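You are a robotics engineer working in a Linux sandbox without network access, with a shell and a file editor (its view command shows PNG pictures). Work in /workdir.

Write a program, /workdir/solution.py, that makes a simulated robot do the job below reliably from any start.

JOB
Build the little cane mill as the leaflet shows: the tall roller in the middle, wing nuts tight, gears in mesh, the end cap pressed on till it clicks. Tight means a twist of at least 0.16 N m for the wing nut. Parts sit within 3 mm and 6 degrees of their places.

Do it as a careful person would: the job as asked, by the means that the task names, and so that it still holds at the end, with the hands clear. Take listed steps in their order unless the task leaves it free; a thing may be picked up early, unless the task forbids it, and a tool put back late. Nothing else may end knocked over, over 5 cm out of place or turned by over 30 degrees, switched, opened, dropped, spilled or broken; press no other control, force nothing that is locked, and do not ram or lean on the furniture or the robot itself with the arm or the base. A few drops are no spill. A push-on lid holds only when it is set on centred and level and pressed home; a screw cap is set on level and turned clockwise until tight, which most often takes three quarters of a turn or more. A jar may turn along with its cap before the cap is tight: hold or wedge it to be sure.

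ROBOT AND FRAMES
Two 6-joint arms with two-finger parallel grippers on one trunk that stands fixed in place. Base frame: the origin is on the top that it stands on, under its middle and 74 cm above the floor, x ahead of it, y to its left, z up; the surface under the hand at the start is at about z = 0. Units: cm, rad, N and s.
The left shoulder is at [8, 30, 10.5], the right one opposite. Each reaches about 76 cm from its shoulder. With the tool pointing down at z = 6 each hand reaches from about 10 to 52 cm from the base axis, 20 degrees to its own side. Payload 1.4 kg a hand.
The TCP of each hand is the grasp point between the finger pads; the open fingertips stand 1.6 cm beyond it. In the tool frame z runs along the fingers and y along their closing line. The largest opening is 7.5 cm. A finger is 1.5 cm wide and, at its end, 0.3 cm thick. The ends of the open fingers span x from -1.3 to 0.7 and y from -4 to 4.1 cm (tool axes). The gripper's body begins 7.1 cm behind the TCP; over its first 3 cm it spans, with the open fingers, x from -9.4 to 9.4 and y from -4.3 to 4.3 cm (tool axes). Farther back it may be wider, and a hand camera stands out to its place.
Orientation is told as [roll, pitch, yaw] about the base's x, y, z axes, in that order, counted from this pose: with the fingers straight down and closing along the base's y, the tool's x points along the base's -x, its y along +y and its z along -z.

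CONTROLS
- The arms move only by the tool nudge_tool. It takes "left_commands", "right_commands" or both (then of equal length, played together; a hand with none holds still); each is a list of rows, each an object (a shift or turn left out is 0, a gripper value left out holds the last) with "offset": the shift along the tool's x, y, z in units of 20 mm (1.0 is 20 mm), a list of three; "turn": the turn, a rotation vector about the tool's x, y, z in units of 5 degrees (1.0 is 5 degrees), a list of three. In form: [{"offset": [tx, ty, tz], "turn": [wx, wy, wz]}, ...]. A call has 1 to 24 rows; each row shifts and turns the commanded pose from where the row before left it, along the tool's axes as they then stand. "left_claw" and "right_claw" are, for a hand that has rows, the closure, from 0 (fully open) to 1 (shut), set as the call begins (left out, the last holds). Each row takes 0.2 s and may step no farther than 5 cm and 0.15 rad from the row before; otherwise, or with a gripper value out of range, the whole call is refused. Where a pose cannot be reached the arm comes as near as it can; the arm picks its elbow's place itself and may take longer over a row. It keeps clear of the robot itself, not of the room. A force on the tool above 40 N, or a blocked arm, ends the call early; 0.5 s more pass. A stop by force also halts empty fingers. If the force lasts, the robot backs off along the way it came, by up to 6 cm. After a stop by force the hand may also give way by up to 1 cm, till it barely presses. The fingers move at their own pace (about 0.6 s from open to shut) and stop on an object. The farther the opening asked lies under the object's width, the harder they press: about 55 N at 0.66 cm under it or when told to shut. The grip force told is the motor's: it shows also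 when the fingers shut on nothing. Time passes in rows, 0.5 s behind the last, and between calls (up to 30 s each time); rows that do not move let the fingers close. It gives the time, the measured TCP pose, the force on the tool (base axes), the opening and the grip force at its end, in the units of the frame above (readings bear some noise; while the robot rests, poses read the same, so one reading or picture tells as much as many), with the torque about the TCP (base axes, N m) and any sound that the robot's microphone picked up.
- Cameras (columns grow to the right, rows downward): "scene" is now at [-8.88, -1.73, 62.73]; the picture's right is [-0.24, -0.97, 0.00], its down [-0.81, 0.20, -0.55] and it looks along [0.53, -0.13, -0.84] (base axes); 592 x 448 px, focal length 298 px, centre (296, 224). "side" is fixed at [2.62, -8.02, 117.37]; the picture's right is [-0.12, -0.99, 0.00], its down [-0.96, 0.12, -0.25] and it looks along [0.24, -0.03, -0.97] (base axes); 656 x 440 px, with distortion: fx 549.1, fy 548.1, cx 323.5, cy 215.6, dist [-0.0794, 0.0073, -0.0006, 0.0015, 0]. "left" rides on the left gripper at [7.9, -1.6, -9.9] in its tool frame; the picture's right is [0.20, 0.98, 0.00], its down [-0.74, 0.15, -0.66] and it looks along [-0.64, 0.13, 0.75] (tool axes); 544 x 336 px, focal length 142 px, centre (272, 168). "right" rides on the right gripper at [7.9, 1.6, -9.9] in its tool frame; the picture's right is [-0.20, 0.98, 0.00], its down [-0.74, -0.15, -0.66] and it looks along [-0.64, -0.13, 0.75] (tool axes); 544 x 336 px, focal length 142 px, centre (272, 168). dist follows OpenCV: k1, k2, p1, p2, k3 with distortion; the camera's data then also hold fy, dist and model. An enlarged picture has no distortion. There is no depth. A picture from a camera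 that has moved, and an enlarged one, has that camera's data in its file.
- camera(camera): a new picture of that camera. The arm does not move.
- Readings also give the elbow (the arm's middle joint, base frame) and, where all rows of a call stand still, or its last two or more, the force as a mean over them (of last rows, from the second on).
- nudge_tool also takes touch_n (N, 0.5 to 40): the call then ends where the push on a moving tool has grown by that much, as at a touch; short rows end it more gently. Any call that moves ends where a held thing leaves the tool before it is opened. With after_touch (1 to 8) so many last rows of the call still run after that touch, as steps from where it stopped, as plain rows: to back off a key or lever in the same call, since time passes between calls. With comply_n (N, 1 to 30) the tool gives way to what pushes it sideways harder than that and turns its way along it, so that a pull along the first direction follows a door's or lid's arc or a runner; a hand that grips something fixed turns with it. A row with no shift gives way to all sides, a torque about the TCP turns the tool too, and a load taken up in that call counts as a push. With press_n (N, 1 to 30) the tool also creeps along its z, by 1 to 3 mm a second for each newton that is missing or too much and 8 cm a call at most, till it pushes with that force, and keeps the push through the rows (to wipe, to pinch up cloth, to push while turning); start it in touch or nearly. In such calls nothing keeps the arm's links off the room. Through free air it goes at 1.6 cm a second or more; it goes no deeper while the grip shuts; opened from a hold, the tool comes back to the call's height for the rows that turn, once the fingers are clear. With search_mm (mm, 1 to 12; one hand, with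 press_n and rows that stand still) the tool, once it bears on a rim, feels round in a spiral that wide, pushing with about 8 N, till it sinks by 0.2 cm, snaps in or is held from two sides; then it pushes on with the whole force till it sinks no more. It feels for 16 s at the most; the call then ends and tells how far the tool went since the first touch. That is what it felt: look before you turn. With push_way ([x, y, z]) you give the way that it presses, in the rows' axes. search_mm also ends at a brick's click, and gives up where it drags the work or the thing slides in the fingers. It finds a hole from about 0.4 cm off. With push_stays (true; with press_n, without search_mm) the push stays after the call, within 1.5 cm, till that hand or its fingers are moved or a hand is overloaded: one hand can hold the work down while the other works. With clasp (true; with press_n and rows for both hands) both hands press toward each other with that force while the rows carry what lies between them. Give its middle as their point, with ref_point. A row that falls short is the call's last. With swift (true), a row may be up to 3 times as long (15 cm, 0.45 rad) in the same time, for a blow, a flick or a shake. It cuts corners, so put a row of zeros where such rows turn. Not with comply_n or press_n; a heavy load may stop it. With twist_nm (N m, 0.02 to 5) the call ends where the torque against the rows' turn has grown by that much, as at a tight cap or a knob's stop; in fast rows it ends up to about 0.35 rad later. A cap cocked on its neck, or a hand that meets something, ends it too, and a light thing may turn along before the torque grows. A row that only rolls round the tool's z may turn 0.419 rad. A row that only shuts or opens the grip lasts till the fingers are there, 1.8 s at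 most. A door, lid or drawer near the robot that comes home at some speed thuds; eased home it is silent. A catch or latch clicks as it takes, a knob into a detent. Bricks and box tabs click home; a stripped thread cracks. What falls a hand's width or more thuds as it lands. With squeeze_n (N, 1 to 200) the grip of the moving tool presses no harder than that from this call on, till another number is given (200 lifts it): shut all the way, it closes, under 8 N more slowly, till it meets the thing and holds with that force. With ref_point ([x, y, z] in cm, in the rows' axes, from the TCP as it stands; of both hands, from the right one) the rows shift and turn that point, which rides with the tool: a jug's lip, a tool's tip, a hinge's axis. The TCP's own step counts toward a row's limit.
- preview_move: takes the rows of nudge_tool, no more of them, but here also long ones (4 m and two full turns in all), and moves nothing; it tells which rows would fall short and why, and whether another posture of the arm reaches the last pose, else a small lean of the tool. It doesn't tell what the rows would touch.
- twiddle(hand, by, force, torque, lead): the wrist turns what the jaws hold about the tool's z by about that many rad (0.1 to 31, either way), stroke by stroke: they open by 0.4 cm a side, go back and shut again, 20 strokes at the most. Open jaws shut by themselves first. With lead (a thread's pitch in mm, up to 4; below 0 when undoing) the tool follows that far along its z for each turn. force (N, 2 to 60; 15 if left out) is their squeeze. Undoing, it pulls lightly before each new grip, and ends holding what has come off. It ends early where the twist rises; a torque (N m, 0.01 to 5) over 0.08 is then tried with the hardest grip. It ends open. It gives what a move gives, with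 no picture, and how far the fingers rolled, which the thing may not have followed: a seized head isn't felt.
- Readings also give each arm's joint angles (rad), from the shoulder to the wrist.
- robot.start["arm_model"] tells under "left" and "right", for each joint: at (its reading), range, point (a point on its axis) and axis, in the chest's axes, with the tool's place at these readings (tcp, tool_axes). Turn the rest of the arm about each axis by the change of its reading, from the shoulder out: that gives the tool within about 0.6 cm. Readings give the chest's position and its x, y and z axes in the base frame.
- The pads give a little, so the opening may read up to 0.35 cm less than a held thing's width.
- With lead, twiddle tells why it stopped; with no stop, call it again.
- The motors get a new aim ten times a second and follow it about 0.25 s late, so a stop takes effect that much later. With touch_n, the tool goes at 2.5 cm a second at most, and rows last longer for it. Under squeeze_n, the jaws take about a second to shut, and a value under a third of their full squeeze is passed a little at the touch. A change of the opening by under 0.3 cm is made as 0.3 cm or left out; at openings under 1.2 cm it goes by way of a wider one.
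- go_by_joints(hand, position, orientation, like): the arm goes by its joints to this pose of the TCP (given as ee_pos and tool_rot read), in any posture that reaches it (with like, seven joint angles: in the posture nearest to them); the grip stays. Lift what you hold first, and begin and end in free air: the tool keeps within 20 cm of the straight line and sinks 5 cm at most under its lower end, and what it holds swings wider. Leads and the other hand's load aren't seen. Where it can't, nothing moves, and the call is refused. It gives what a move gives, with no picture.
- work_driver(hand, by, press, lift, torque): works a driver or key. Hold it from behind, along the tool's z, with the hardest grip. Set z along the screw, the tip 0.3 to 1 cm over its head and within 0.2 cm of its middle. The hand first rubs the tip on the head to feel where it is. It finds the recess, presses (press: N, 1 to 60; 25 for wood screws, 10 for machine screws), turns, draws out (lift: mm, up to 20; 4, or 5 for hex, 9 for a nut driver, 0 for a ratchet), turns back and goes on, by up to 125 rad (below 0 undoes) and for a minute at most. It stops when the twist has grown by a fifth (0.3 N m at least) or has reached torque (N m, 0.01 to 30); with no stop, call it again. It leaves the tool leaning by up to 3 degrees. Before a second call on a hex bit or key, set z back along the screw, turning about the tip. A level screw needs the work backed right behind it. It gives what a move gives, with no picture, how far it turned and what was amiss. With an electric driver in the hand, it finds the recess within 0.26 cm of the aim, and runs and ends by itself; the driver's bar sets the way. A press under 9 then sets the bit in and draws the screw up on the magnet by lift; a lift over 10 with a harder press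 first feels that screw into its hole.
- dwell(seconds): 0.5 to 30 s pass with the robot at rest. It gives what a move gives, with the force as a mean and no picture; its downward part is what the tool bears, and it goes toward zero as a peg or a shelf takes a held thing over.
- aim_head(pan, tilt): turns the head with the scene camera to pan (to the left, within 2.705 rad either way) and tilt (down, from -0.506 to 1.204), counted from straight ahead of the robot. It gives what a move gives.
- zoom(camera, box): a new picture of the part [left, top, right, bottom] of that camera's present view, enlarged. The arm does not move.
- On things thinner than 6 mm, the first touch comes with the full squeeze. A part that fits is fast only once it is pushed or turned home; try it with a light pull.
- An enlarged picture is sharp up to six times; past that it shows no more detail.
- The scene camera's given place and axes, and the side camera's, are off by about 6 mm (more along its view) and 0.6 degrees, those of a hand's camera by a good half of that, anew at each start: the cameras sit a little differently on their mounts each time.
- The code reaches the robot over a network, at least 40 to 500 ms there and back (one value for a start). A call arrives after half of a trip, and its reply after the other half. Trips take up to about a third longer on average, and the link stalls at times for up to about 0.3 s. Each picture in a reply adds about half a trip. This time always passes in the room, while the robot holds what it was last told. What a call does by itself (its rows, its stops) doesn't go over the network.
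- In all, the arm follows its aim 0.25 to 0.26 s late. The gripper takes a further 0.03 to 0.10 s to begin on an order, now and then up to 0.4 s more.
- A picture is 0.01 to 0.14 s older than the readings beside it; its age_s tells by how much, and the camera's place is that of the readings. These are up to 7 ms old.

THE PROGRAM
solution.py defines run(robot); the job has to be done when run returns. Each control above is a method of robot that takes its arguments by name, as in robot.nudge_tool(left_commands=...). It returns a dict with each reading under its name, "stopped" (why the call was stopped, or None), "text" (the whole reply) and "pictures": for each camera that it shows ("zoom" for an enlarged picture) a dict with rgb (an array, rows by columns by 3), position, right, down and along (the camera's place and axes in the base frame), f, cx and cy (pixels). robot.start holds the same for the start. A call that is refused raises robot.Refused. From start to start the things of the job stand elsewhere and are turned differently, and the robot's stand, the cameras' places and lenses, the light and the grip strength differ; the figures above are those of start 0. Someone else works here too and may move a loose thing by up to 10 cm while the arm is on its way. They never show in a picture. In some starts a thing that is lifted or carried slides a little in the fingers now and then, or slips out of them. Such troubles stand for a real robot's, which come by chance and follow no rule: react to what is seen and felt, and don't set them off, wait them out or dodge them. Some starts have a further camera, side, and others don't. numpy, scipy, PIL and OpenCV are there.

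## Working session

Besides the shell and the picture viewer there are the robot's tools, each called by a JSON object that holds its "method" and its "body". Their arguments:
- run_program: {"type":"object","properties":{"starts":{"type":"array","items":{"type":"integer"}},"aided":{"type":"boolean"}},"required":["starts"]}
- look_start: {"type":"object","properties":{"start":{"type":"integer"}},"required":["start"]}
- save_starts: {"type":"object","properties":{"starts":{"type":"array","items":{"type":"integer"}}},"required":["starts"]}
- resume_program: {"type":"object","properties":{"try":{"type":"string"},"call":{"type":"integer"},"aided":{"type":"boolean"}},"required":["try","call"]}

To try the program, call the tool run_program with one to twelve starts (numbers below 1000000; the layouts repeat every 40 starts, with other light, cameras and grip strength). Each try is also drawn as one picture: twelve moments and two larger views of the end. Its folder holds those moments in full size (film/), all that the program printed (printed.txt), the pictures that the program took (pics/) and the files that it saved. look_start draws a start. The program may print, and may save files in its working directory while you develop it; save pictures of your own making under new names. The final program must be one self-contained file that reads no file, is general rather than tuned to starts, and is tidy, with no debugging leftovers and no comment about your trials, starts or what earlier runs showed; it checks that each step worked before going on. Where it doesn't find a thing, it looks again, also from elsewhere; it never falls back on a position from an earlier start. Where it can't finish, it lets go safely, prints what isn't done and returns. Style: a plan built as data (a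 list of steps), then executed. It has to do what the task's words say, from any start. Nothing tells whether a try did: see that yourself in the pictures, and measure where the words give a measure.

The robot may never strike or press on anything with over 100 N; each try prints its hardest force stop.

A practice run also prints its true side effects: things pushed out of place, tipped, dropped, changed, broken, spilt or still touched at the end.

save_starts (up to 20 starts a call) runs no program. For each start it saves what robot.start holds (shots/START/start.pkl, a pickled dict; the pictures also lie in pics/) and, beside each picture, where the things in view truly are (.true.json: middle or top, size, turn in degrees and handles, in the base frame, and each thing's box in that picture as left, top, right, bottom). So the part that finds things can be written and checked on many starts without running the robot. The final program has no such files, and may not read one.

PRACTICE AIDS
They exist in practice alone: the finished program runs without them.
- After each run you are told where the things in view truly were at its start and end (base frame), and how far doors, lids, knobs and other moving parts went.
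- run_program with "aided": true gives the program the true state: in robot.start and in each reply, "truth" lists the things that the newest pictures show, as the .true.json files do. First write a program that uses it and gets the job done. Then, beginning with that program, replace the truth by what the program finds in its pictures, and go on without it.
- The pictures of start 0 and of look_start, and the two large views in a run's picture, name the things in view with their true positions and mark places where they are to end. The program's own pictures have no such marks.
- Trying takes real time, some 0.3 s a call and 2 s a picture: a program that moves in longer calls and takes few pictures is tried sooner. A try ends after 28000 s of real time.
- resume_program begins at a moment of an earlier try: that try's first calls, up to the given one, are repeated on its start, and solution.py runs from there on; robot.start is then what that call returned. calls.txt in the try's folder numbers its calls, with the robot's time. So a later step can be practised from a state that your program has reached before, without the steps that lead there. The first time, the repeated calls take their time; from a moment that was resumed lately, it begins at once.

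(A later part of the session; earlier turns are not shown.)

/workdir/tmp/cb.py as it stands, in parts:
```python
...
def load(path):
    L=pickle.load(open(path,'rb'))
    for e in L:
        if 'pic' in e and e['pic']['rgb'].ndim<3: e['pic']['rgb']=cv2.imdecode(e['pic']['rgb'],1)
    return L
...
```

{"method": "run_program", "body": {"starts": [319,400,401,402,403,404,405,406]}}

```text
start 319: the program ran to its end; ended at 1455 s after 1157 calls; force stops 0; side effects: none; picture: runs/060_start319/film.png
truly, at the start (base frame, cm): bronze bush middle [33.8, 17.7, 2.4], turned 5.0 degrees; side roller middle [45.9, 22.9, 5.9], turned -147.0 degrees; iron gear middle [47.1, -41.3, 2.4], turned 46.0 degrees; bronze bush middle [20.3, -14.1, 2.4], turned 67.0 degrees; king roller middle [46.5, -2.0, 8.9], turned -90.0 degrees; iron gear middle [32.5, -67.0, 2.1], turned 1.0 degrees; bronze bush middle [41.9, -26.5, 2.4], turned -21.0 degrees; side roller middle [59.2, 9.0, 2.3], turned -111.0 degrees; iron gear middle [47.5, -68.4, 1.9], turned 6.0 degrees; spacer tube middle [27.0, 6.0, 5.0], turned -90.0 degrees; spacer tube middle [27.0, -2.0, 5.0], turned -90.0 degrees; bridge plate middle [47.5, -22.0, 2.5], turned -90.0 degrees; mill crank middle [32.7, -50.2, 4.7], turned -93.0 degrees; wing nut middle [17.3, -20.5, 1.1], turned 157.0 degrees; wing nut middle [18.8, -49.9, 1.1], turned -118.0 degrees; end cap middle [25.2, -58.9, 2.0], turned 33.0 degrees
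truly, at the end (base frame, cm): bronze bush middle [32.6, -17.0, 3.5], turned -120.0 degrees; side roller middle [32.6, -26.9, 8.5], turned -167.0 degrees; iron gear middle [32.7, -21.9, 13.5], turned 149.0 degrees; bronze bush middle [32.5, -22.0, 3.5], turned 39.0 degrees; king roller middle [32.6, -21.9, 10.2], turned -89.0 degrees; iron gear middle [32.6, -26.9, 13.5], turned 15.0 degrees; bronze bush middle [32.5, -26.9, 3.5], turned -3.0 degrees; side roller middle [32.6, -17.0, 8.5], turned 168.0 degrees; iron gear middle [32.6, -16.9, 13.5], turned 46.0 degrees; spacer tube middle [32.5, -11.1, 7.5], turned -118.0 degrees; spacer tube middle [32.5, -32.8, 7.5], turned -139.0 degrees; bridge plate middle [32.6, -22.0, 11.8], turned -90.0 degrees; mill crank middle [38.6, -18.3, 17.8], turned 31.0 degrees; wing nut middle [32.5, -11.2, 13.3], turned 136.0 degrees; wing nut middle [32.5, -32.8, 13.3], turned -78.0 degrees; end cap middle [32.7, -21.9, 17.5], turned 83.0 degrees
While about to mesh the right gear: the gear is no longer where it was. Clearing up and looking again.
The mill is built.

start 400: the program ran to its end; ended at 1905 s after 1234 calls; force stops 0; side effects: none; picture: runs/060_start400/film.png
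truly, at the start (base frame, cm): bronze bush middle [39.0, 16.9, 2.4], turned -136.0 degrees; side roller middle [45.4, 31.4, 2.3], turned -179.0 degrees; iron gear middle [35.6, -63.1, 2.4], turned -2.0 degrees; bronze bush middle [40.5, 7.1, 2.4], turned 178.0 degrees; king roller middle [46.5, -2.0, 8.9], turned -90.0 degrees; iron gear middle [44.1, -49.4, 2.4], turned 95.0 degrees; bronze bush middle [19.0, -20.9, 1.2], turned -80.0 degrees; side roller middle [57.8, 1.7, 2.3], turned 63.0 degrees; iron gear middle [49.1, -65.2, 2.4], turned 31.0 degrees; spacer tube middle [27.0, 6.0, 5.0], turned -90.0 degrees; spacer tube middle [27.0, -2.0, 5.0], turned -90.0 degrees; bridge plate middle [47.5, -22.0, 2.5], turned -90.0 degrees; mill crank middle [36.2, -45.1, 4.7], turned 99.0 degrees; wing nut middle [18.6, -37.9, 1.3], turned -4.0 degrees; wing nut middle [23.2, -57.6, 2.3], turned 114.0 degrees; end cap middle [17.7, -55.4, 0.8], turned -137.0 degrees
truly, at the end (base frame, cm): bronze bush middle [32.5, -27.0, 3.5], turned 122.0 degrees; side roller middle [32.5, -27.0, 8.5], turned 76.0 degrees; iron gear middle [32.6, -22.0, 13.5], turned 31.0 degrees; bronze bush middle [32.6, -17.0, 3.5], turned 55.0 degrees; king roller middle [32.6, -22.0, 10.2], turned -90.0 degrees; iron gear middle [32.5, -27.0, 13.5], turned -170.0 degrees; bronze bush middle [32.5, -22.0, 3.5], turned -58.0 degrees; side roller middle [32.6, -17.1, 8.5], turned 77.0 degrees; iron gear middle [32.6, -17.0, 13.5], turned 75.0 degrees; spacer tube middle [32.6, -11.2, 7.5], turned -119.0 degrees; spacer tube middle [32.5, -32.9, 7.5], turned -137.0 degrees; bridge plate middle [32.6, -22.0, 11.8], turned -90.0 degrees; mill crank middle [38.6, -18.4, 17.8], turned 30.0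 degrees; wing nut middle [32.5, -11.2, 13.3], turned -131.0 degrees; wing nut middle [32.5, -32.8, 13.3], turned 92.0 degrees; end cap middle [32.7, -21.9, 17.5], turned -15.0 degrees
While about to put in the right bush: the bush is no longer where it was. Clearing up and looking again.
The mill is built.

start 401: the program ran to its end; ended at 1679 s after 1138 calls; force stops 0; side effects: none; picture: runs/060_start401/film.png
truly, at the start (base frame, cm): bronze bush middle [57.5, 32.0, 1.2], turned 80.0 degrees; side roller middle [43.6, 30.5, 7.1], turned 86.0 degrees; iron gear middle [48.5, -30.8, 2.4], turned 158.0 degrees; bronze bush middle [22.6, 18.2, 2.4], turned 52.0 degrees; king roller middle [46.5, 8.0, 8.9], turned -90.0 degrees; iron gear middle [47.0, -44.5, 2.4], turned -141.0 degrees; bronze bush middle [23.1, 11.5, 2.4], turned 160.0 degrees; side roller middle [56.7, 21.8, 2.8], turned -68.0 degrees; iron gear middle [47.7, -54.4, 2.4], turned 81.0 degrees; spacer tube middle [27.0, 16.0, 5.0], turned -90.0 degrees; spacer tube middle [27.0, 8.0, 5.0], turned -90.0 degrees; bridge plate middle [47.5, -12.0, 2.5], turned -90.0 degrees; mill crank middle [32.6, -49.4, 4.7], turned -69.0 degrees; wing nut middle [20.5, -17.8, 2.3], turned 131.0 degrees; wing nut middle [17.7, -39.8, 1.1], turned -69.0 degrees; end cap middle [23.3, -40.7, 2.0], turned 12.0 degrees
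truly, at the end (base frame, cm): bronze bush middle [32.5, -7.0, 3.5], turned 179.0 degrees; side roller middle [32.5, -16.9, 8.5], turned 48.0 degrees; iron gear middle [32.5, -11.9, 13.5], turned -155.0 degrees; bronze bush middle [32.5, -16.9, 3.5], turned 152.0 degrees; king roller middle [32.5, -12.0, 10.2], turned 149.0 degrees; iron gear middle [32.5, -16.9, 13.5], turned -131.0 degrees; bronze bush middle [32.5, -12.0, 3.5], turned 87.0 degrees; side roller middle [32.5, -6.9, 8.5], turned -102.0 degrees; iron gear middle [32.5, -6.9, 13.5], turned 137.0 degrees; spacer tube middle [32.5, -1.2, 7.5], turned -89.0 degrees; spacer tube middle [32.4, -22.8, 7.5], turned -133.0 degrees; bridge plate middle [32.5, -11.9, 11.8], turned -90.0 degrees; mill crank middle [38.5, -8.6, 17.8], turned 29.0 degrees; wing nut middle [32.5, -1.2, 13.3], turned 46.0 degrees; wing nut middle [32.5, -22.8, 13.3], turned -143.0 degrees; end cap middle [32.6, -11.9, 17.5], turned 116.0 degrees
While about to put in the left roller: the right arm fell short of its way (None). Clearing up and looking again.
The mill is built.

start 402: the program ran to its end; ended at 1468 s after 1208 calls; force stops 0; side effects: none; picture: runs/060_start402/film.png
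truly, at the start (base frame, cm): bronze bush middle [54.3, 23.3, 1.2], turned 48.0 degrees; side roller middle [59.5, 30.0, 2.3], turned 113.0 degrees; iron gear middle [42.0, -54.2, 1.2], turned -24.0 degrees; bronze bush middle [36.0, 12.2, 2.4], turned 55.0 degrees; king roller middle [46.5, 13.0, 8.9], turned -90.0 degrees; iron gear middle [47.3, -32.6, 2.4], turned -56.0 degrees; bronze bush middle [22.9, 10.4, 2.4], turned 41.0 degrees; side roller middle [46.5, 22.0, 7.2], turned -90.0 degrees; iron gear middle [46.5, -45.0, 2.4], turned -90.0 degrees; spacer tube middle [27.0, 21.0, 5.0], turned -90.0 degrees; spacer tube middle [27.0, 13.0, 5.0], turned -90.0 degrees; bridge plate middle [47.5, -7.0, 2.5], turned -90.0 degrees; mill crank middle [38.3, -29.4, 4.7], turned 90.0 degrees; wing nut middle [20.6, -2.8, 2.3], turned 108.0 degrees; end cap middle [25.4, -45.3, 2.0], turned 170.0 degrees; mill foot middle [31.2, -7.0, 7.7], turned -90.0 degrees
truly, at the end (base frame, cm): bronze bush middle [32.5, -2.0, 3.5], turned 167.0 degrees; side roller middle [32.4, -1.9, 8.5], turned -16.0 degrees; iron gear middle [32.5, -6.8, 13.5], turned 89.0 degrees; bronze bush middle [32.5, -11.9, 3.5], turned 29.0 degrees; king roller middle [32.5, -6.9, 10.2], turned -91.0 degrees; iron gear middle [32.6, -11.9, 13.5], turned 15.0 degrees; bronze bush middle [32.4, -6.9, 3.5], turned 62.0 degrees; side roller middle [32.6, -11.9, 8.5], turned -107.0 degrees; iron gear middle [32.4, -1.9, 13.5], turned -15.0 degrees; spacer tube middle [32.5, 3.8, 7.5], turned -105.0 degrees; spacer tube middle [32.5, -17.8, 7.5], turned -116.0 degrees; bridge plate middle [32.5, -6.9, 11.8], turned -90.0 degrees; mill crank middle [38.6, -3.5, 17.8], turned 29.0 degrees; wing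 nut middle [32.5, -17.8, 13.3], turned 38.0 degrees; wing nut middle [32.5, 3.8, 13.3], turned 153.0 degrees; end cap middle [32.6, -6.8, 17.5], turned -86.0 degrees
The mill is built.

start 403: the program ran to its end; ended at 1378 s after 1084 calls; force stops 0; side effects: none; picture: runs/060_start403/film.png
truly, at the start (base frame, cm): bronze bush middle [49.9, 22.7, 2.4], turned 134.0 degrees; side roller middle [44.0, 30.7, 7.1], turned -166.0 degrees; iron gear middle [43.8, -30.6, 2.4], turned -18.0 degrees; bronze bush middle [31.6, 14.0, 2.4], turned -114.0 degrees; king roller middle [46.5, 8.0, 8.9], turned -90.0 degrees; iron gear middle [46.5, -41.0, 2.4], turned -90.0 degrees; bronze bush middle [27.4, 25.0, 2.4], turned -83.0 degrees; side roller middle [53.9, 15.7, 5.9], turned 54.0 degrees; iron gear middle [47.3, -54.9, 2.4], turned 171.0 degrees; spacer tube middle [27.0, 16.0, 5.0], turned -90.0 degrees; spacer tube middle [27.0, 8.0, 5.0], turned -90.0 degrees; bridge plate middle [47.5, -12.0, 2.5], turned -90.0 degrees; mill crank middle [36.8, -47.2, 4.7], turned 66.0 degrees; wing nut middle [20.5, -16.8, 2.3], turned 164.0 degrees; wing nut middle [18.2, -51.1, 1.2], turned 2.0 degrees; end cap middle [22.5, -40.9, 2.0], turned 104.0 degrees
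truly, at the end (base frame, cm): bronze bush middle [32.5, -6.9, 3.5], turned 68.0 degrees; side roller middle [32.5, -6.9, 8.5], turned 109.0 degrees; iron gear middle [32.4, -12.0, 13.5], turned 29.0 degrees; bronze bush middle [32.5, -17.0, 3.5], turned 92.0 degrees; king roller middle [32.4, -12.0, 10.2], turned 151.0 degrees; iron gear middle [32.5, -17.0, 13.5], turned -74.0 degrees; bronze bush middle [32.4, -12.0, 3.5], turned -142.0 degrees; side roller middle [32.4, -17.0, 8.5], turned 45.0 degrees; iron gear middle [32.5, -6.9, 13.5], turned -74.0 degrees; spacer tube middle [32.5, -1.2, 7.5], turned -87.0 degrees; spacer tube middle [32.5, -22.8, 7.5], turned -132.0 degrees; bridge plate middle [32.5, -12.0, 11.8], turned -90.0 degrees; mill crank middle [38.4, -8.4, 17.8], turned 31.0 degrees; wing nut middle [32.5, -22.8, 13.3], turned 34.0 degrees; wing nut middle [32.5, -1.2, 13.3], turned -27.0 degrees; end cap middle [32.5, -11.9, 17.5], turned 136.0 degrees
While about to put in the left bush: the bush in the hand can't be made out. Clearing up and looking again.
While about to put in the left bush: the left arm fell short of its way (stopped in row 1 (left hand): the held thing left the tool; the commanded pose is now the measured one). Clearing up and looking again.
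The mill is built.

start 404: the program ran to its end; ended at 1900 s after 1231 calls; force stops 0; side effects: none; picture: runs/060_start404/film.png
truly, at the start (base frame, cm): bronze bush middle [50.1, 46.8, 1.2], turned 46.0 degrees; side roller middle [32.5, 51.4, 2.3], turned -179.0 degrees; iron gear middle [41.8, -19.6, 2.4], turned 87.0 degrees; bronze bush middle [21.0, 17.7, 2.4], turned -139.0 degrees; king roller middle [63.5, 23.4, 2.3], turned 91.0 degrees; iron gear middle [47.2, -49.3, 1.2], turned -151.0 degrees; bronze bush middle [18.7, -7.5, 1.2], turned 38.0 degrees; side roller middle [46.5, 27.0, 7.2], turned -90.0 degrees; iron gear middle [38.2, -48.5, 1.8], turned -158.0 degrees; spacer tube middle [27.0, 26.0, 5.0], turned -90.0 degrees; spacer tube middle [27.0, 18.0, 5.0], turned -90.0 degrees; bridge plate middle [47.5, -2.0, 2.5], turned -90.0 degrees; mill crank middle [41.2, -33.3, 4.7], turned 158.0 degrees; wing nut middle [17.0, 3.8, 1.1], turned 88.0 degrees; wing nut middle [28.4, -33.9, 2.3], turned 101.0 degrees; end cap middle [30.4, -48.6, 0.8], turned 138.0 degrees
truly, at the end (base frame, cm): bronze bush middle [32.5, 3.1, 3.5], turned 34.0 degrees; side roller middle [32.5, 3.1, 8.5], turned 133.0 degrees; iron gear middle [32.6, -7.0, 13.5], turned 74.0 degrees; bronze bush middle [32.5, -2.0, 3.5], turned -114.0 degrees; king roller middle [32.6, -1.9, 10.2], turned 89.0 degrees; iron gear middle [32.7, -1.9, 13.5], turned -30.0 degrees; bronze bush middle [32.6, -7.0, 3.5], turned 48.0 degrees; side roller middle [32.6, -7.0, 8.5], turned -168.0 degrees; iron gear middle [32.5, 3.1, 13.5], turned -45.0 degrees; spacer tube middle [32.6, 8.8, 7.5], turned -104.0 degrees; spacer tube middle [32.5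, -12.7, 7.5], turned -119.0 degrees; bridge plate middle [32.6, -2.0, 11.8], turned -90.0 degrees; mill crank middle [38.7, 1.5, 17.8], turned 29.0 degrees; wing nut middle [32.5, 8.8, 13.3], turned 68.0 degrees; wing nut middle [32.5, -12.8, 13.3], turned 50.0 degrees; end cap middle [32.8, -1.8, 17.5], turned -105.0 degrees
While about to put on the middle gear: the gear is no longer where it was. Clearing up and looking again.
The mill is built.

start 405: the program ran to its end; ended at 2524 s after 1542 calls; force stops 12, the hardest at 56 N; side effects: none; picture: runs/060_start405/film.png
truly, at the start (base frame, cm): bronze bush middle [35.1, 28.0, 2.4], turned -100.0 degrees; side roller middle [51.7, 27.0, 7.1], turned -35.0 degrees; iron gear middle [48.0, -30.3, 2.4], turned -99.0 degrees; bronze bush middle [19.0, -5.6, 1.2], turned -169.0 degrees; king roller middle [46.5, 8.0, 8.9], turned -90.0 degrees; iron gear middle [45.7, -38.8, 2.4], turned -61.0 degrees; bronze bush middle [37.3, 19.2, 2.4], turned -107.0 degrees; side roller middle [57.2, 15.2, 2.8], turned 56.0 degrees; iron gear middle [43.8, -50.4, 2.4], turned 57.0 degrees; spacer tube middle [27.0, 16.0, 5.0], turned -90.0 degrees; spacer tube middle [27.0, 8.0, 5.0], turned -90.0 degrees; bridge plate middle [47.5, -12.0, 2.5], turned -90.0 degrees; mill crank middle [36.5, -40.7, 4.7], turned -90.0 degrees; wing nut middle [17.0, -12.4, 0.8], turned -75.0 degrees; wing nut middle [21.9, -40.7, 2.3], turned -124.0 degrees; end cap middle [16.6, -48.2, 0.8], turned 19.0 degrees
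truly, at the end (base frame, cm): bronze bush middle [32.5, -6.7, 3.5], turned -159.0 degrees; side roller middle [32.5, -16.7, 8.5], turned -73.0 degrees; iron gear middle [32.5, -6.7, 13.5], turned -134.0 degrees; bronze bush middle [32.5, -11.7, 3.5], turned -136.0 degrees; king roller middle [32.5, -11.7, 10.2], turned 149.0 degrees; iron gear middle [32.5, -11.7, 13.5], turned 29.0 degrees; bronze bush middle [32.5, -16.7, 3.5], turned -92.0 degrees; side roller middle [32.5, -6.7, 8.5], turned -12.0 degrees; iron gear middle [32.5, -16.7, 13.5], turned 108.0 degrees; spacer tube middle [32.4, -0.9, 7.6], turned 139.0 degrees; spacer tube middle [32.6, -22.6, 7.6], turned -131.0 degrees; bridge plate middle [32.6, -11.7, 11.8], turned 90.0 degrees; mill crank middle [38.5, -8.3, 17.9], turned 29.0 degrees; wing nut middle [32.5, -0.9, 13.3], turned 137.0 degrees; wing nut middle [32.5, -22.5, 13.3], turned 128.0 degrees; end cap middle [32.6, -11.7, 17.5], turned 25.0 degrees
While about to put in the right bush: the bush is no longer where it was. Clearing up and looking again.
While about to put on the bridge: the bridge doesn't go down. Clearing up and looking again.
While about to put on the bridge: the right arm fell short of its way (stopped in row 10 (right hand): the force on the tool passed its limit at 43 N (the readings are from after the stop); the commanded pose is now the measured one). Clearing up and looking again.
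While about to put on the bridge: the bridge slipped out of the fingers. Clearing up and looking again.
While about to start the left wing nut: the wing nut is no longer where it was. Clearing up and looking again.
While about to press on the end cap: the grip on the end cap missed. Clearing up and looking again.
The mill is built.

start 406: the program ran to its end; ended at 1961 s after 1191 calls; force stops 0; side effects: none; picture: runs/060_start406/film.png
truly, at the start (base frame, cm): bronze bush middle [34.3, 17.9, 2.4], turned 123.0 degrees; side roller middle [41.7, 20.8, 7.1], turned -95.0 degrees; iron gear middle [49.7, -40.8, 2.4], turned -78.0 degrees; bronze bush middle [36.6, 0.1, 2.4], turned 14.0 degrees; king roller middle [52.5, -12.3, 3.5], turned 3.0 degrees; iron gear middle [46.5, -51.0, 2.4], turned -90.0 degrees; bronze bush middle [18.8, 6.5, 1.2], turned 134.0 degrees; side roller middle [52.0, 9.3, 7.1], turned 112.0 degrees; iron gear middle [45.0, -58.7, 2.4], turned 76.0 degrees; spacer tube middle [27.0, 6.0, 5.0], turned -90.0 degrees; spacer tube middle [27.0, -2.0, 5.0], turned -90.0 degrees; bridge plate middle [47.5, -22.0, 2.5], turned -90.0 degrees; mill crank middle [33.6, -53.5, 4.7], turned -133.0 degrees; wing nut middle [18.8, -21.5, 1.5], turned 180.0 degrees; wing nut middle [17.2, -62.7, 0.8], turned -79.0 degrees; end cap middle [28.5, -67.5, 0.8], turned -2.0 degrees
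truly, at the end (base frame, cm): bronze bush middle [32.5, -27.0, 3.5], turned 16.0 degrees; side roller middle [32.5, -17.0, 8.5], turned -155.0 degrees; iron gear middle [32.6, -21.9, 13.5], turned -98.0 degrees; bronze bush middle [32.5, -22.0, 3.5], turned -15.0 degrees; king roller middle [32.5, -22.0, 10.2], turned -31.0 degrees; iron gear middle [32.5, -27.1, 13.5], turned -65.0 degrees; bronze bush middle [32.5, -17.0, 3.5], turned 75.0 degrees; side roller middle [32.5, -27.0, 8.5], turned 173.0 degrees; iron gear middle [32.5, -17.0, 13.5], turned 145.0 degrees; spacer tube middle [32.5, -11.2, 7.5], turned -119.0 degrees; spacer tube middle [32.5, -32.8, 7.5], turned -149.0 degrees; bridge plate middle [32.5, -22.0, 11.8], turned 90.0 degrees; mill crank middle [38.6, -18.6, 17.8], turned 30.0 degrees; wing nut middle [32.5, -32.8, 13.3], turned 4.0 degrees; wing nut middle [32.5, -11.2, 13.3], turned -135.0 degrees; end cap middle [32.6, -21.9, 17.5], turned 103.0 degrees
While about to put in the left bush: the right arm fell short of its way (stopped in row 7 (right hand): the held thing left the tool; the commanded pose is now the measured one). Clearing up and looking again.
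The mill is built.
```

View /workdir/runs/060_start405/film.png

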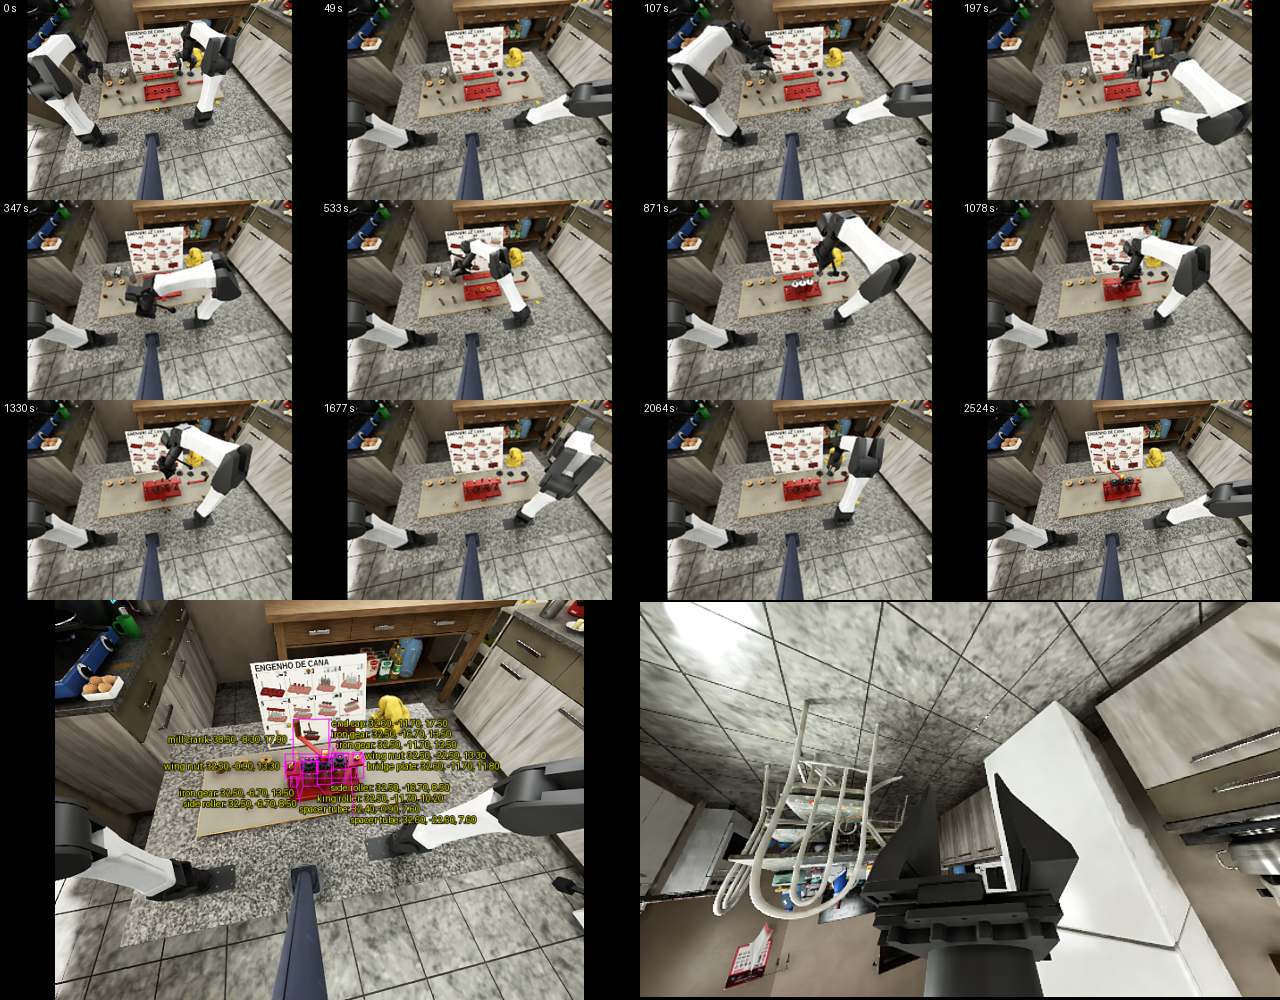

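```bash
cd /workdir && head -5 runs/060_start405/calls.txt | cut -c1-300; grep -n -i -E "stop|thud|heard" runs/060_start405/calls.txt | cut -c1-260 | head -60; ls runs/060_start405/pics | wc -l; cat tmp/rep.py
```

```text
1 1.5 s nudge_tool
2 5.8 s nudge_tool
3 7.6 s nudge_tool
4 12.9 s nudge_tool
5 13.2 s zoom
1534
# helpers to replay saved pictures
import json
def picture(run,n):
    calls=[int(l.split()[0]) for l in open(run+'/calls.txt') if l.split()[-1]=='zoom']
    pics=sorted(glob.glob(run+'/pics/*_zoom.png'),key=lambda f:int(os.path.basename(f).split('_')[0])); f=pics[calls.index(n)]
    p=json.load(open(f[:-3]+'json')); p['rgb']=cv2.imread(f)[...,::-1].copy(); return p
def put_arm(arm,p,opening=7.5):
    T=camera_pose(p)@inv(arm.first_mount)
    arm.link.last=dict(arm.link.last); arm.link.last[arm.side+'_ee_pos']=T[:3,3]
    arm.link.last[arm.side+'_tool_rot']=Rotation.from_matrix(T[:3,:3]@TOOL_DOWN.T).as_euler('xyz'); arm.link.last[arm.side+'_grip_width']=opening
def cal_calls(run,side):
    return sorted({int(l.split()[0]) for l in open(run+'/log.txt') if ' cal '+side in l})
```

```bash
cd /workdir && cat mont.py; cat > tmp/span.py <<'E'
import sys,glob,os,json
run=sys.argv[1]; t0,t1=float(sys.argv[2]),float(sys.argv[3])
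L=[l.split() for l in open(run+'/calls.txt')]
calls=[(int(l[0]),float(l[1])) for l in L if l[-1]=='zoom']
pics=sorted(glob.glob(run+'/pics/*_zoom.png'),key=lambda f:int(os.path.basename(f).split('_')[0]))
for (n,t),f in zip(calls,pics):
    if t0<=t<=t1:
        p=json.load(open(f[:-3]+'json')); print(n,t,os.path.basename(f),[round(x) for x in p['position']],round(p['f']))
E
python3 tmp/span.py runs/060_start405 860 1500; ls runs/060_start405/pics | sed 's/^[0-9]*_//' | sort | uniq -c
```

```text
import sys, cv2, numpy as np
def mont(files,out,cols=2,scale=1.0):
    ims=[cv2.imread(f) if isinstance(f,str) else f for f in files]
    ims=[cv2.resize(i,None,fx=scale,fy=scale,interpolation=cv2.INTER_CUBIC if scale>1 else cv2.INTER_AREA) for i in ims]
    h=max(i.shape[0] for i in ims); w=max(i.shape[1] for i in ims)
    rows=(len(ims)+cols-1)//cols
    M=np.zeros((rows*h,cols*w,3),np.uint8)
    for k,i in enumerate(ims):
        M[k//cols*h:k//cols*h+i.shape[0],k%cols*w:k%cols*w+i.shape[1]]=i
    cv2.imwrite(out,M)
if __name__=='__main__':
    mont(sys.argv[4:],sys.argv[1],int(sys.argv[2]),float(sys.argv[3]))
526 864.2 574_zoom.png [21, -1, 18] 450
527 864.7 575_zoom.png [-9, -1, 62] 1338
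528 865.3 576_zoom.png [49, -28, 109] 2316
531 872.8 580_zoom.png [22, -24, 28] 447
532 873.3 581_zoom.png [-9, -1, 62] 1337
533 873.9 582_zoom.png [49, -28, 109] 2320
534 874.5 583_zoom.png [22, -24, 28] 852
535 875.1 584_zoom.png [22, -24, 28] 256
536 875.6 585_zoom.png [-9, -1, 62] 1337
537 876.2 586_zoom.png [49, -28, 109] 2320
539 878.6 588_zoom.png [22, -24, 27] 853
540 879.1 589_zoom.png [22, -24, 27] 259
541 879.7 590_zoom.png [-9, -1, 62] 1337
542 880.3 591_zoom.png [49, -28, 109] 2320
557 902.7 606_zoom.png [20, -25, 20] 365
558 903.3 607_zoom.png [-9, -1, 62] 1337
559 903.9 608_zoom.png [49, -28, 109] 2320
560 904.8 609_zoom.png [-9, -1, 62] 1124
561 905.4 610_zoom.png [49, -28, 109] 1641
567 925.0 617_zoom.png [28, 18, 21] 505
568 925.6 618_zoom.png [-9, -1, 62] 1337
569 926.2 619_zoom.png [49, -28, 109] 2306
577 936.7 627_zoom.png [29, 18, 21] 411
578 937.2 628_zoom.png [-9, -1, 62] 1337
579 937.8 629_zoom.png [49, -28, 109] 2304
582 949.5 632_zoom.png [34, -3, 32] 412
583 950.1 633_zoom.png [-9, -1, 62] 1337
584 950.7 634_zoom.png [49, -28, 109] 2322
585 951.4 635_zoom.png [34, -3, 32] 852
586 951.9 636_zoom.png [34, -3, 32] 257
587 952.5 637_zoom.png [-9, -1, 62] 1337
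588 953.0 638_zoom.png [49, -28, 109] 2320
592 957.5 642_zoom.png [34, -3, 32] 852
593 958.1 643_zoom.png [34, -3, 32] 257
594 958.6 644_zoom.png [-9, -1, 62] 1337
595 959.2 645_zoom.png [49, -28, 109] 2322
612 985.2 663_zoom.png [35, -1, 24] 346
613 985.8 664_zoom.png [-9, -1, 62] 1337
614 986.4 665_zoom.png [49, -28, 109] 2322
615 987.3 666_zoom.png [-9, -1, 62] 1124
616 987.9 667_zoom.png [49, -28, 109] 1641
623 1007.0 674_zoom.png [49, -8, 19] 365
624 1007.6 675_zoom.png [-9, -1, 62] 1219
625 1008.1 676_zoom.png [49, -28, 109] 1546
632 1018.1 683_zoom.png [49, -7, 19] 320
633 1018.6 684_zoom.png [-9, -1, 62] 1036
634 1019.2 685_zoom.png [49, -28, 109] 1319
636 1023.6 688_zoom.png [34, -7, 32] 319
637 1024.2 689_zoom.png [-9, -1, 62] 780
638 1024.8 690_zoom.png [49, -28, 109] 1192
639 1025.5 691_zoom.png [34, -7, 32] 822
640 1026.0 692_zoom.png [34, -7, 32] 202
641 1026.6 693_zoom.png [-9, -1, 62] 780
642 1027.1 694_zoom.png [49, -28, 109] 1191
645 1030.7 697_zoom.png [34, -7, 32] 825
646 1031.2 698_zoom.png [34, -7, 32] 203
647 1031.7 699_zoom.png [-9, -1, 62] 788
648 1032.3 700_zoom.png [49, -28, 109] 1201
653 1039.3 705_zoom.png [34, -7, 28] 825
654 1039.8 706_zoom.png [34, -7, 28] 203
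655 1040.4 707_zoom.png [-9, -1, 62] 824
656 1041.0 708_zoom.png [49, -28, 109] 1242
667 1060.5 719_zoom.png [34, -7, 26] 826
668 1061.0 720_zoom.png [34, -7, 26] 203
669 1061.6 721_zoom.png [-9, -1, 62] 853
670 1062.2 722_zoom.png [49, -28, 109] 1274
677 1074.8 729_zoom.png [34, -6, 26] 825
678 1075.4 730_zoom.png [34, -6, 26] 203
679 1075.9 731_zoom.png [-9, -1, 62] 845
680 1076.5 732_zoom.png [49, -28, 109] 1265
687 1087.8 740_zoom.png [34, -5, 25] 819
688 1088.3 741_zoom.png [34, -5, 25] 202
689 1088.9 742_zoom.png [-9, -1, 62] 846
690 1089.5 743_zoom.png [49, -28, 109] 1266
697 1100.8 750_zoom.png [34, -4, 24] 812
698 1101.4 751_zoom.png [34, -4, 24] 200
699 1102.0 752_zoom.png [-9, -1, 62] 846
700 1102.6 753_zoom.png [49, -28, 109] 1265
707 1114.2 760_zoom.png [34, -4, 24] 804
708 1114.8 761_zoom.png [34, -4, 24] 198
709 1115.3 762_zoom.png [-9, -1, 62] 848
710 1115.9 763_zoom.png [49, -28, 109] 1268
717 1127.1 770_zoom.png [34, -3, 23] 793
718 1127.6 771_zoom.png [34, -3, 23] 196
719 1128.2 772_zoom.png [-9, -1, 62] 845
720 1128.7 773_zoom.png [49, -28, 109] 1265
725 1134.5 778_zoom.png [34, -2, 22] 306
726 1135.0 779_zoom.png [-9, -1, 62] 847
727 1135.6 780_zoom.png [49, -28, 109] 1266
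730 1147.3 784_zoom.png [11, -8, 14] 303
731 1147.8 785_zoom.png [-9, -1, 62] 823
732 1148.4 786_zoom.png [49, -28, 109] 1364
744 1174.6 798_zoom.png [-9, -1, 62] 1124
745 1175.2 799_zoom.png [49, -28, 109] 1641
746 1176.1 800_zoom.png [-9, -1, 62] 887
747 1176.7 801_zoom.png [49, -28, 109] 1546
748 1177.3 802_zoom.png [-9, -1, 62] 1337
749 1177.9 803_zoom.png [49, -28, 109] 1838
750 1178.5 804_zoom.png [-9, -1, 62] 1337
751 1179.1 805_zoom.png [49, -28, 109] 2322
752 1179.7 806_zoom.png [-9, -1, 62] 1337
753 1180.2 807_zoom.png [49, -28, 109] 2271
754 1180.8 808_zoom.png [-9, -1, 62] 1337
755 1181.4 809_zoom.png [49, -28, 109] 2240
756 1182.0 810_zoom.png [-9, -1, 62] 1337
757 1182.6 811_zoom.png [49, -28, 109] 2291
758 1183.2 812_zoom.png [-9, -1, 62] 1337
759 1183.7 813_zoom.png [49, -28, 109] 2209
760 1184.3 814_zoom.png [-9, -1, 62] 1337
761 1184.9 815_zoom.png [49, -28, 109] 2264
762 1185.5 816_zoom.png [-9, -1, 62] 590
763 1186.1 817_zoom.png [49, -28, 109] 1023
764 1186.7 818_zoom.png [-9, -1, 62] 658
765 1187.3 819_zoom.png [49, -28, 109] 896
766 1187.8 820_zoom.png [-9, -1, 62] 624
767 1188.4 821_zoom.png [49, -28, 109] 985
768 1189.0 822_zoom.png [-9, -1, 62] 702
769 1189.5 823_zoom.png [49, -28, 109] 972
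770 1190.1 824_zoom.png [-9, -1, 62] 771
771 1190.7 825_zoom.png [49, -28, 109] 852
772 1191.2 826_zoom.png [-9, -1, 62] 737
773 1191.8 827_zoom.png [49, -28, 109] 936
774 1192.6 828_zoom.png [-9, -1, 62] 912
775 1193.2 829_zoom.png [49, -28, 109] 1577
779 1206.6 834_zoom.png [8, -12, 11] 379
780 1207.2 835_zoom.png [-9, -1, 62] 983
781 1207.8 836_zoom.png [49, -28, 109] 1688
793 1232.2 848_zoom.png [-9, -1, 62] 1124
794 1232.8 849_zoom.png [49, -28, 109] 1642
795 1233.6 850_zoom.png [-9, -1, 62] 1337
796 1234.2 851_zoom.png [49, -28, 109] 1838
797 1234.8 852_zoom.png [-9, -1, 62] 1337
798 1235.3 853_zoom.png [49, -28, 109] 2322
799 1235.9 854_zoom.png [-9, -1, 62] 1337
800 1236.5 855_zoom.png [49, -28, 109] 2271
801 1237.1 856_zoom.png [-9, -1, 62] 1337
802 1237.6 857_zoom.png [49, -28, 109] 2240
803 1238.2 858_zoom.png [-9, -1, 62] 1337
804 1238.8 859_zoom.png [49, -28, 109] 2291
805 1239.4 860_zoom.png [-9, -1, 62] 1337
806 1239.9 861_zoom.png [49, -28, 109] 2209
807 1240.5 862_zoom.png [-9, -1, 62] 1337
808 1241.1 863_zoom.png [49, -28, 109] 2264
809 1241.7 864_zoom.png [-9, -1, 62] 590
810 1242.2 865_zoom.png [49, -28, 109] 1023
811 1242.8 866_zoom.png [-9, -1, 62] 658
812 1243.4 867_zoom.png [49, -28, 109] 896
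813 1244.0 868_zoom.png [-9, -1, 62] 624
814 1244.5 869_zoom.png [49, -28, 109] 985
815 1245.1 870_zoom.png [-9, -1, 62] 702
816 1245.7 871_zoom.png [49, -28, 109] 972
817 1246.3 872_zoom.png [-9, -1, 62] 771
818 1246.8 873_zoom.png [49, -28, 109] 852
819 1247.4 874_zoom.png [-9, -1, 62] 737
820 1248.0 875_zoom.png [49, -28, 109] 936
821 1248.7 876_zoom.png [-9, -1, 62] 912
822 1249.2 877_zoom.png [49, -28, 109] 1577
827 1263.7 883_zoom.png [8, -13, 11] 381
828 1264.3 884_zoom.png [-9, -1, 62] 983
829 1264.8 885_zoom.png [49, -28, 109] 1688
836 1274.8 892_zoom.png [9, -11, 11] 335
837 1275.3 893_zoom.png [-9, -1, 62] 828
838 1275.9 894_zoom.png [49, -28, 109] 1441
840 1281.1 896_zoom.png [28, -24, 26] 336
841 1281.6 897_zoom.png [-9, -1, 62] 780
842 1282.2 898_zoom.png [49, -28, 109] 1194
843 1282.9 899_zoom.png [28, -24, 26] 851
844 1283.4 900_zoom.png [28, -24, 26] 212
845 1284.0 901_zoom.png [-9, -1, 62] 780
846 1284.5 902_zoom.png [49, -28, 109] 1194
849 1288.0 905_zoom.png [28, -24, 25] 851
850 1288.5 906_zoom.png [28, -24, 25] 211
851 1289.1 907_zoom.png [-9, -1, 62] 789
852 1289.7 908_zoom.png [49, -28, 109] 1204
857 1296.6 913_zoom.png [28, -24, 22] 851
858 1297.2 914_zoom.png [28, -24, 22] 211
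859 1297.7 915_zoom.png [-9, -1, 62] 824
860 1298.3 916_zoom.png [49, -28, 109] 1243
864 1303.0 920_zoom.png [32, -25, 22] 852
865 1303.6 921_zoom.png [32, -25, 22] 212
866 1304.2 922_zoom.png [-9, -1, 62] 826
867 1304.8 923_zoom.png [49, -28, 109] 1244
874 1316.3 930_zoom.png [32, -25, 19] 852
875 1316.8 931_zoom.png [32, -25, 19] 212
876 1317.4 932_zoom.png [-9, -1, 62] 866
877 1318.0 933_zoom.png [49, -28, 109] 1288
881 1323.2 937_zoom.png [32, -26, 22] 302
882 1323.7 938_zoom.png [-9, -1, 62] 866
883 1324.3 939_zoom.png [49, -28, 109] 1289
884 1325.3 940_zoom.png [-9, -1, 62] 1124
885 1325.9 941_zoom.png [49, -28, 109] 1642
888 1333.7 945_zoom.png [15, -48, 14] 661
889 1334.3 946_zoom.png [-9, -1, 62] 1337
890 1334.8 947_zoom.png [49, -28, 109] 2271
895 1342.3 952_zoom.png [15, -48, 14] 537
896 1342.8 953_zoom.png [-9, -1, 62] 1337
897 1343.4 954_zoom.png [49, -28, 109] 2269
899 1347.8 956_zoom.png [27, -30, 24] 539
900 1348.3 957_zoom.png [-9, -1, 62] 1337
901 1348.9 958_zoom.png [49, -28, 109] 2320
902 1349.5 959_zoom.png [27, -30, 24] 747
903 1350.1 960_zoom.png [27, -30, 24] 259
904 1350.6 961_zoom.png [-9, -1, 62] 1337
905 1351.2 962_zoom.png [49, -28, 109] 2320
909 1356.1 966_zoom.png [27, -30, 24] 746
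910 1356.7 967_zoom.png [27, -30, 24] 258
911 1357.2 968_zoom.png [-9, -1, 62] 1338
912 1357.8 969_zoom.png [49, -28, 109] 2318
920 1370.1 977_zoom.png [22, -21, 26] 403
921 1370.7 978_zoom.png [-9, -1, 62] 1337
922 1371.2 979_zoom.png [49, -28, 109] 2320
923 1372.2 980_zoom.png [-9, -1, 62] 1124
924 1372.8 981_zoom.png [49, -28, 109] 1642
927 1379.2 984_zoom.png [32, -32, 25] 379
928 1379.7 985_zoom.png [-9, -1, 62] 1337
929 1380.3 986_zoom.png [49, -28, 109] 2320
      1 left.json
      1 left.png
      1 right.json
      1 right.png
      1 scene.json
      1 scene.png
      1 side.json
      1 side.png
    763 zoom.json
    763 zoom.png
```

```bash
cd /workdir/runs/060_start405/pics && python3 ../../../mont.py ../../../tmp/m.png 4 0.72 689_zoom.png 707_zoom.png 721_zoom.png 731_zoom.png 742_zoom.png 752_zoom.png 762_zoom.png 772_zoom.png 706_zoom.png 720_zoom.png 741_zoom.png 771_zoom.png
```

```text
(no output)
```

View /workdir/tmp/m.png

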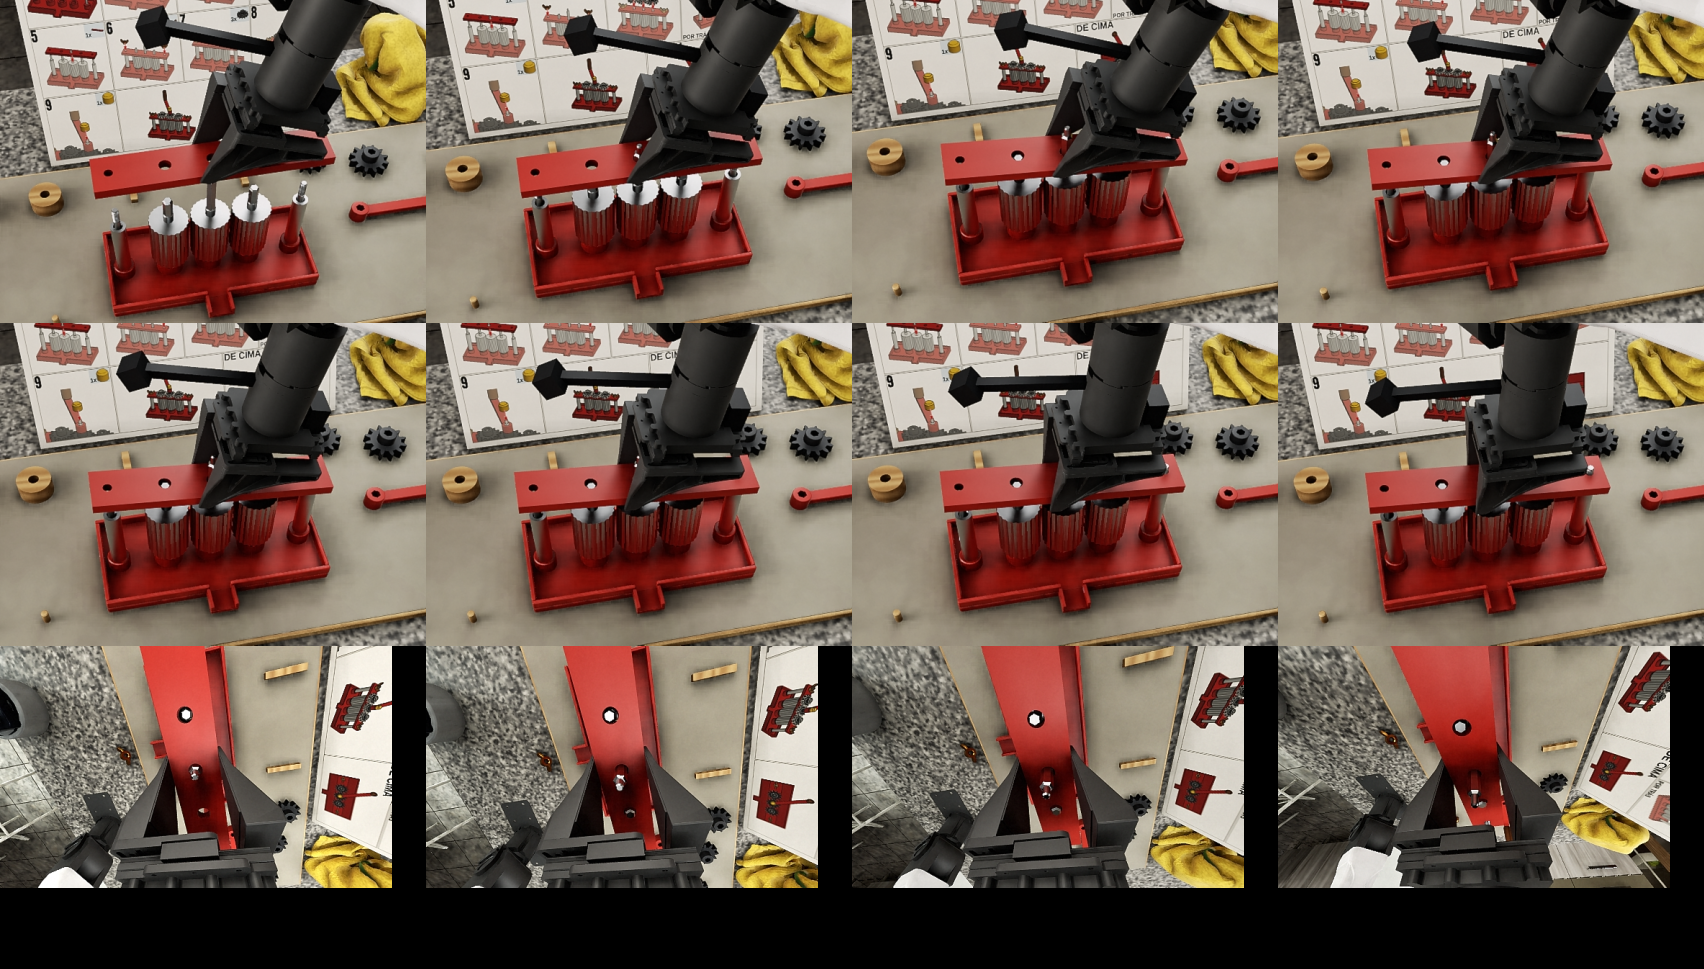

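```bash
cd /workdir/runs/060_start405/pics && python3 ../../../mont.py ../../../tmp/m.png 3 1.0 707_zoom.png 721_zoom.png 772_zoom.png 708_zoom.png 722_zoom.png 773_zoom.png 705_zoom.png 719_zoom.png 770_zoom.png; sed -n 650,730p ../calls.txt | grep nudge | tr '\n' ';'
```

```text
650 1035.8 s nudge_tool;651 1037.6 s nudge_tool;652 1038.9 s nudge_tool;657 1043.2 s nudge_tool;658 1044.5 s nudge_tool;659 1046.1 s nudge_tool;660 1047.8 s nudge_tool;661 1049.5 s nudge_tool;662 1051.2 s nudge_tool;663 1052.9 s nudge_tool;664 1057.2 s nudge_tool;665 1058.8 s nudge_tool;666 1060.1 s nudge_tool;671 1065.4 s nudge_tool;672 1066.6 s nudge_tool;673 1067.7 s nudge_tool;674 1071.7 s nudge_tool;675 1073.3 s nudge_tool;676 1074.5 s nudge_tool;681 1078.4 s nudge_tool;682 1079.5 s nudge_tool;683 1080.8 s nudge_tool;684 1084.7 s nudge_tool;685 1086.3 s nudge_tool;686 1087.4 s nudge_tool;691 1091.5 s nudge_tool;692 1092.6 s nudge_tool;693 1093.7 s nudge_tool;694 1097.7 s nudge_tool;695 1099.4 s nudge_tool;696 1100.5 s nudge_tool;701 1104.5 s nudge_tool;702 1105.6 s nudge_tool;703 1106.8 s nudge_tool;704 1111.1 s nudge_tool;705 1112.8 s nudge_tool;706 1113.8 s nudge_tool;711 1117.8 s nudge_tool;712 1119.2 s nudge_tool;713 1120.3 s nudge_tool;714 1123.9 s nudge_tool;715 1125.6 s nudge_tool;716 1126.7 s nudge_tool;721 1130.7 s nudge_tool;722 1131.8 s nudge_tool;723 1132.8 s nudge_tool;724 1134.1 s nudge_tool;728 1144.1 s nudge_tool;729 1146.9 s nudge_tool;
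```

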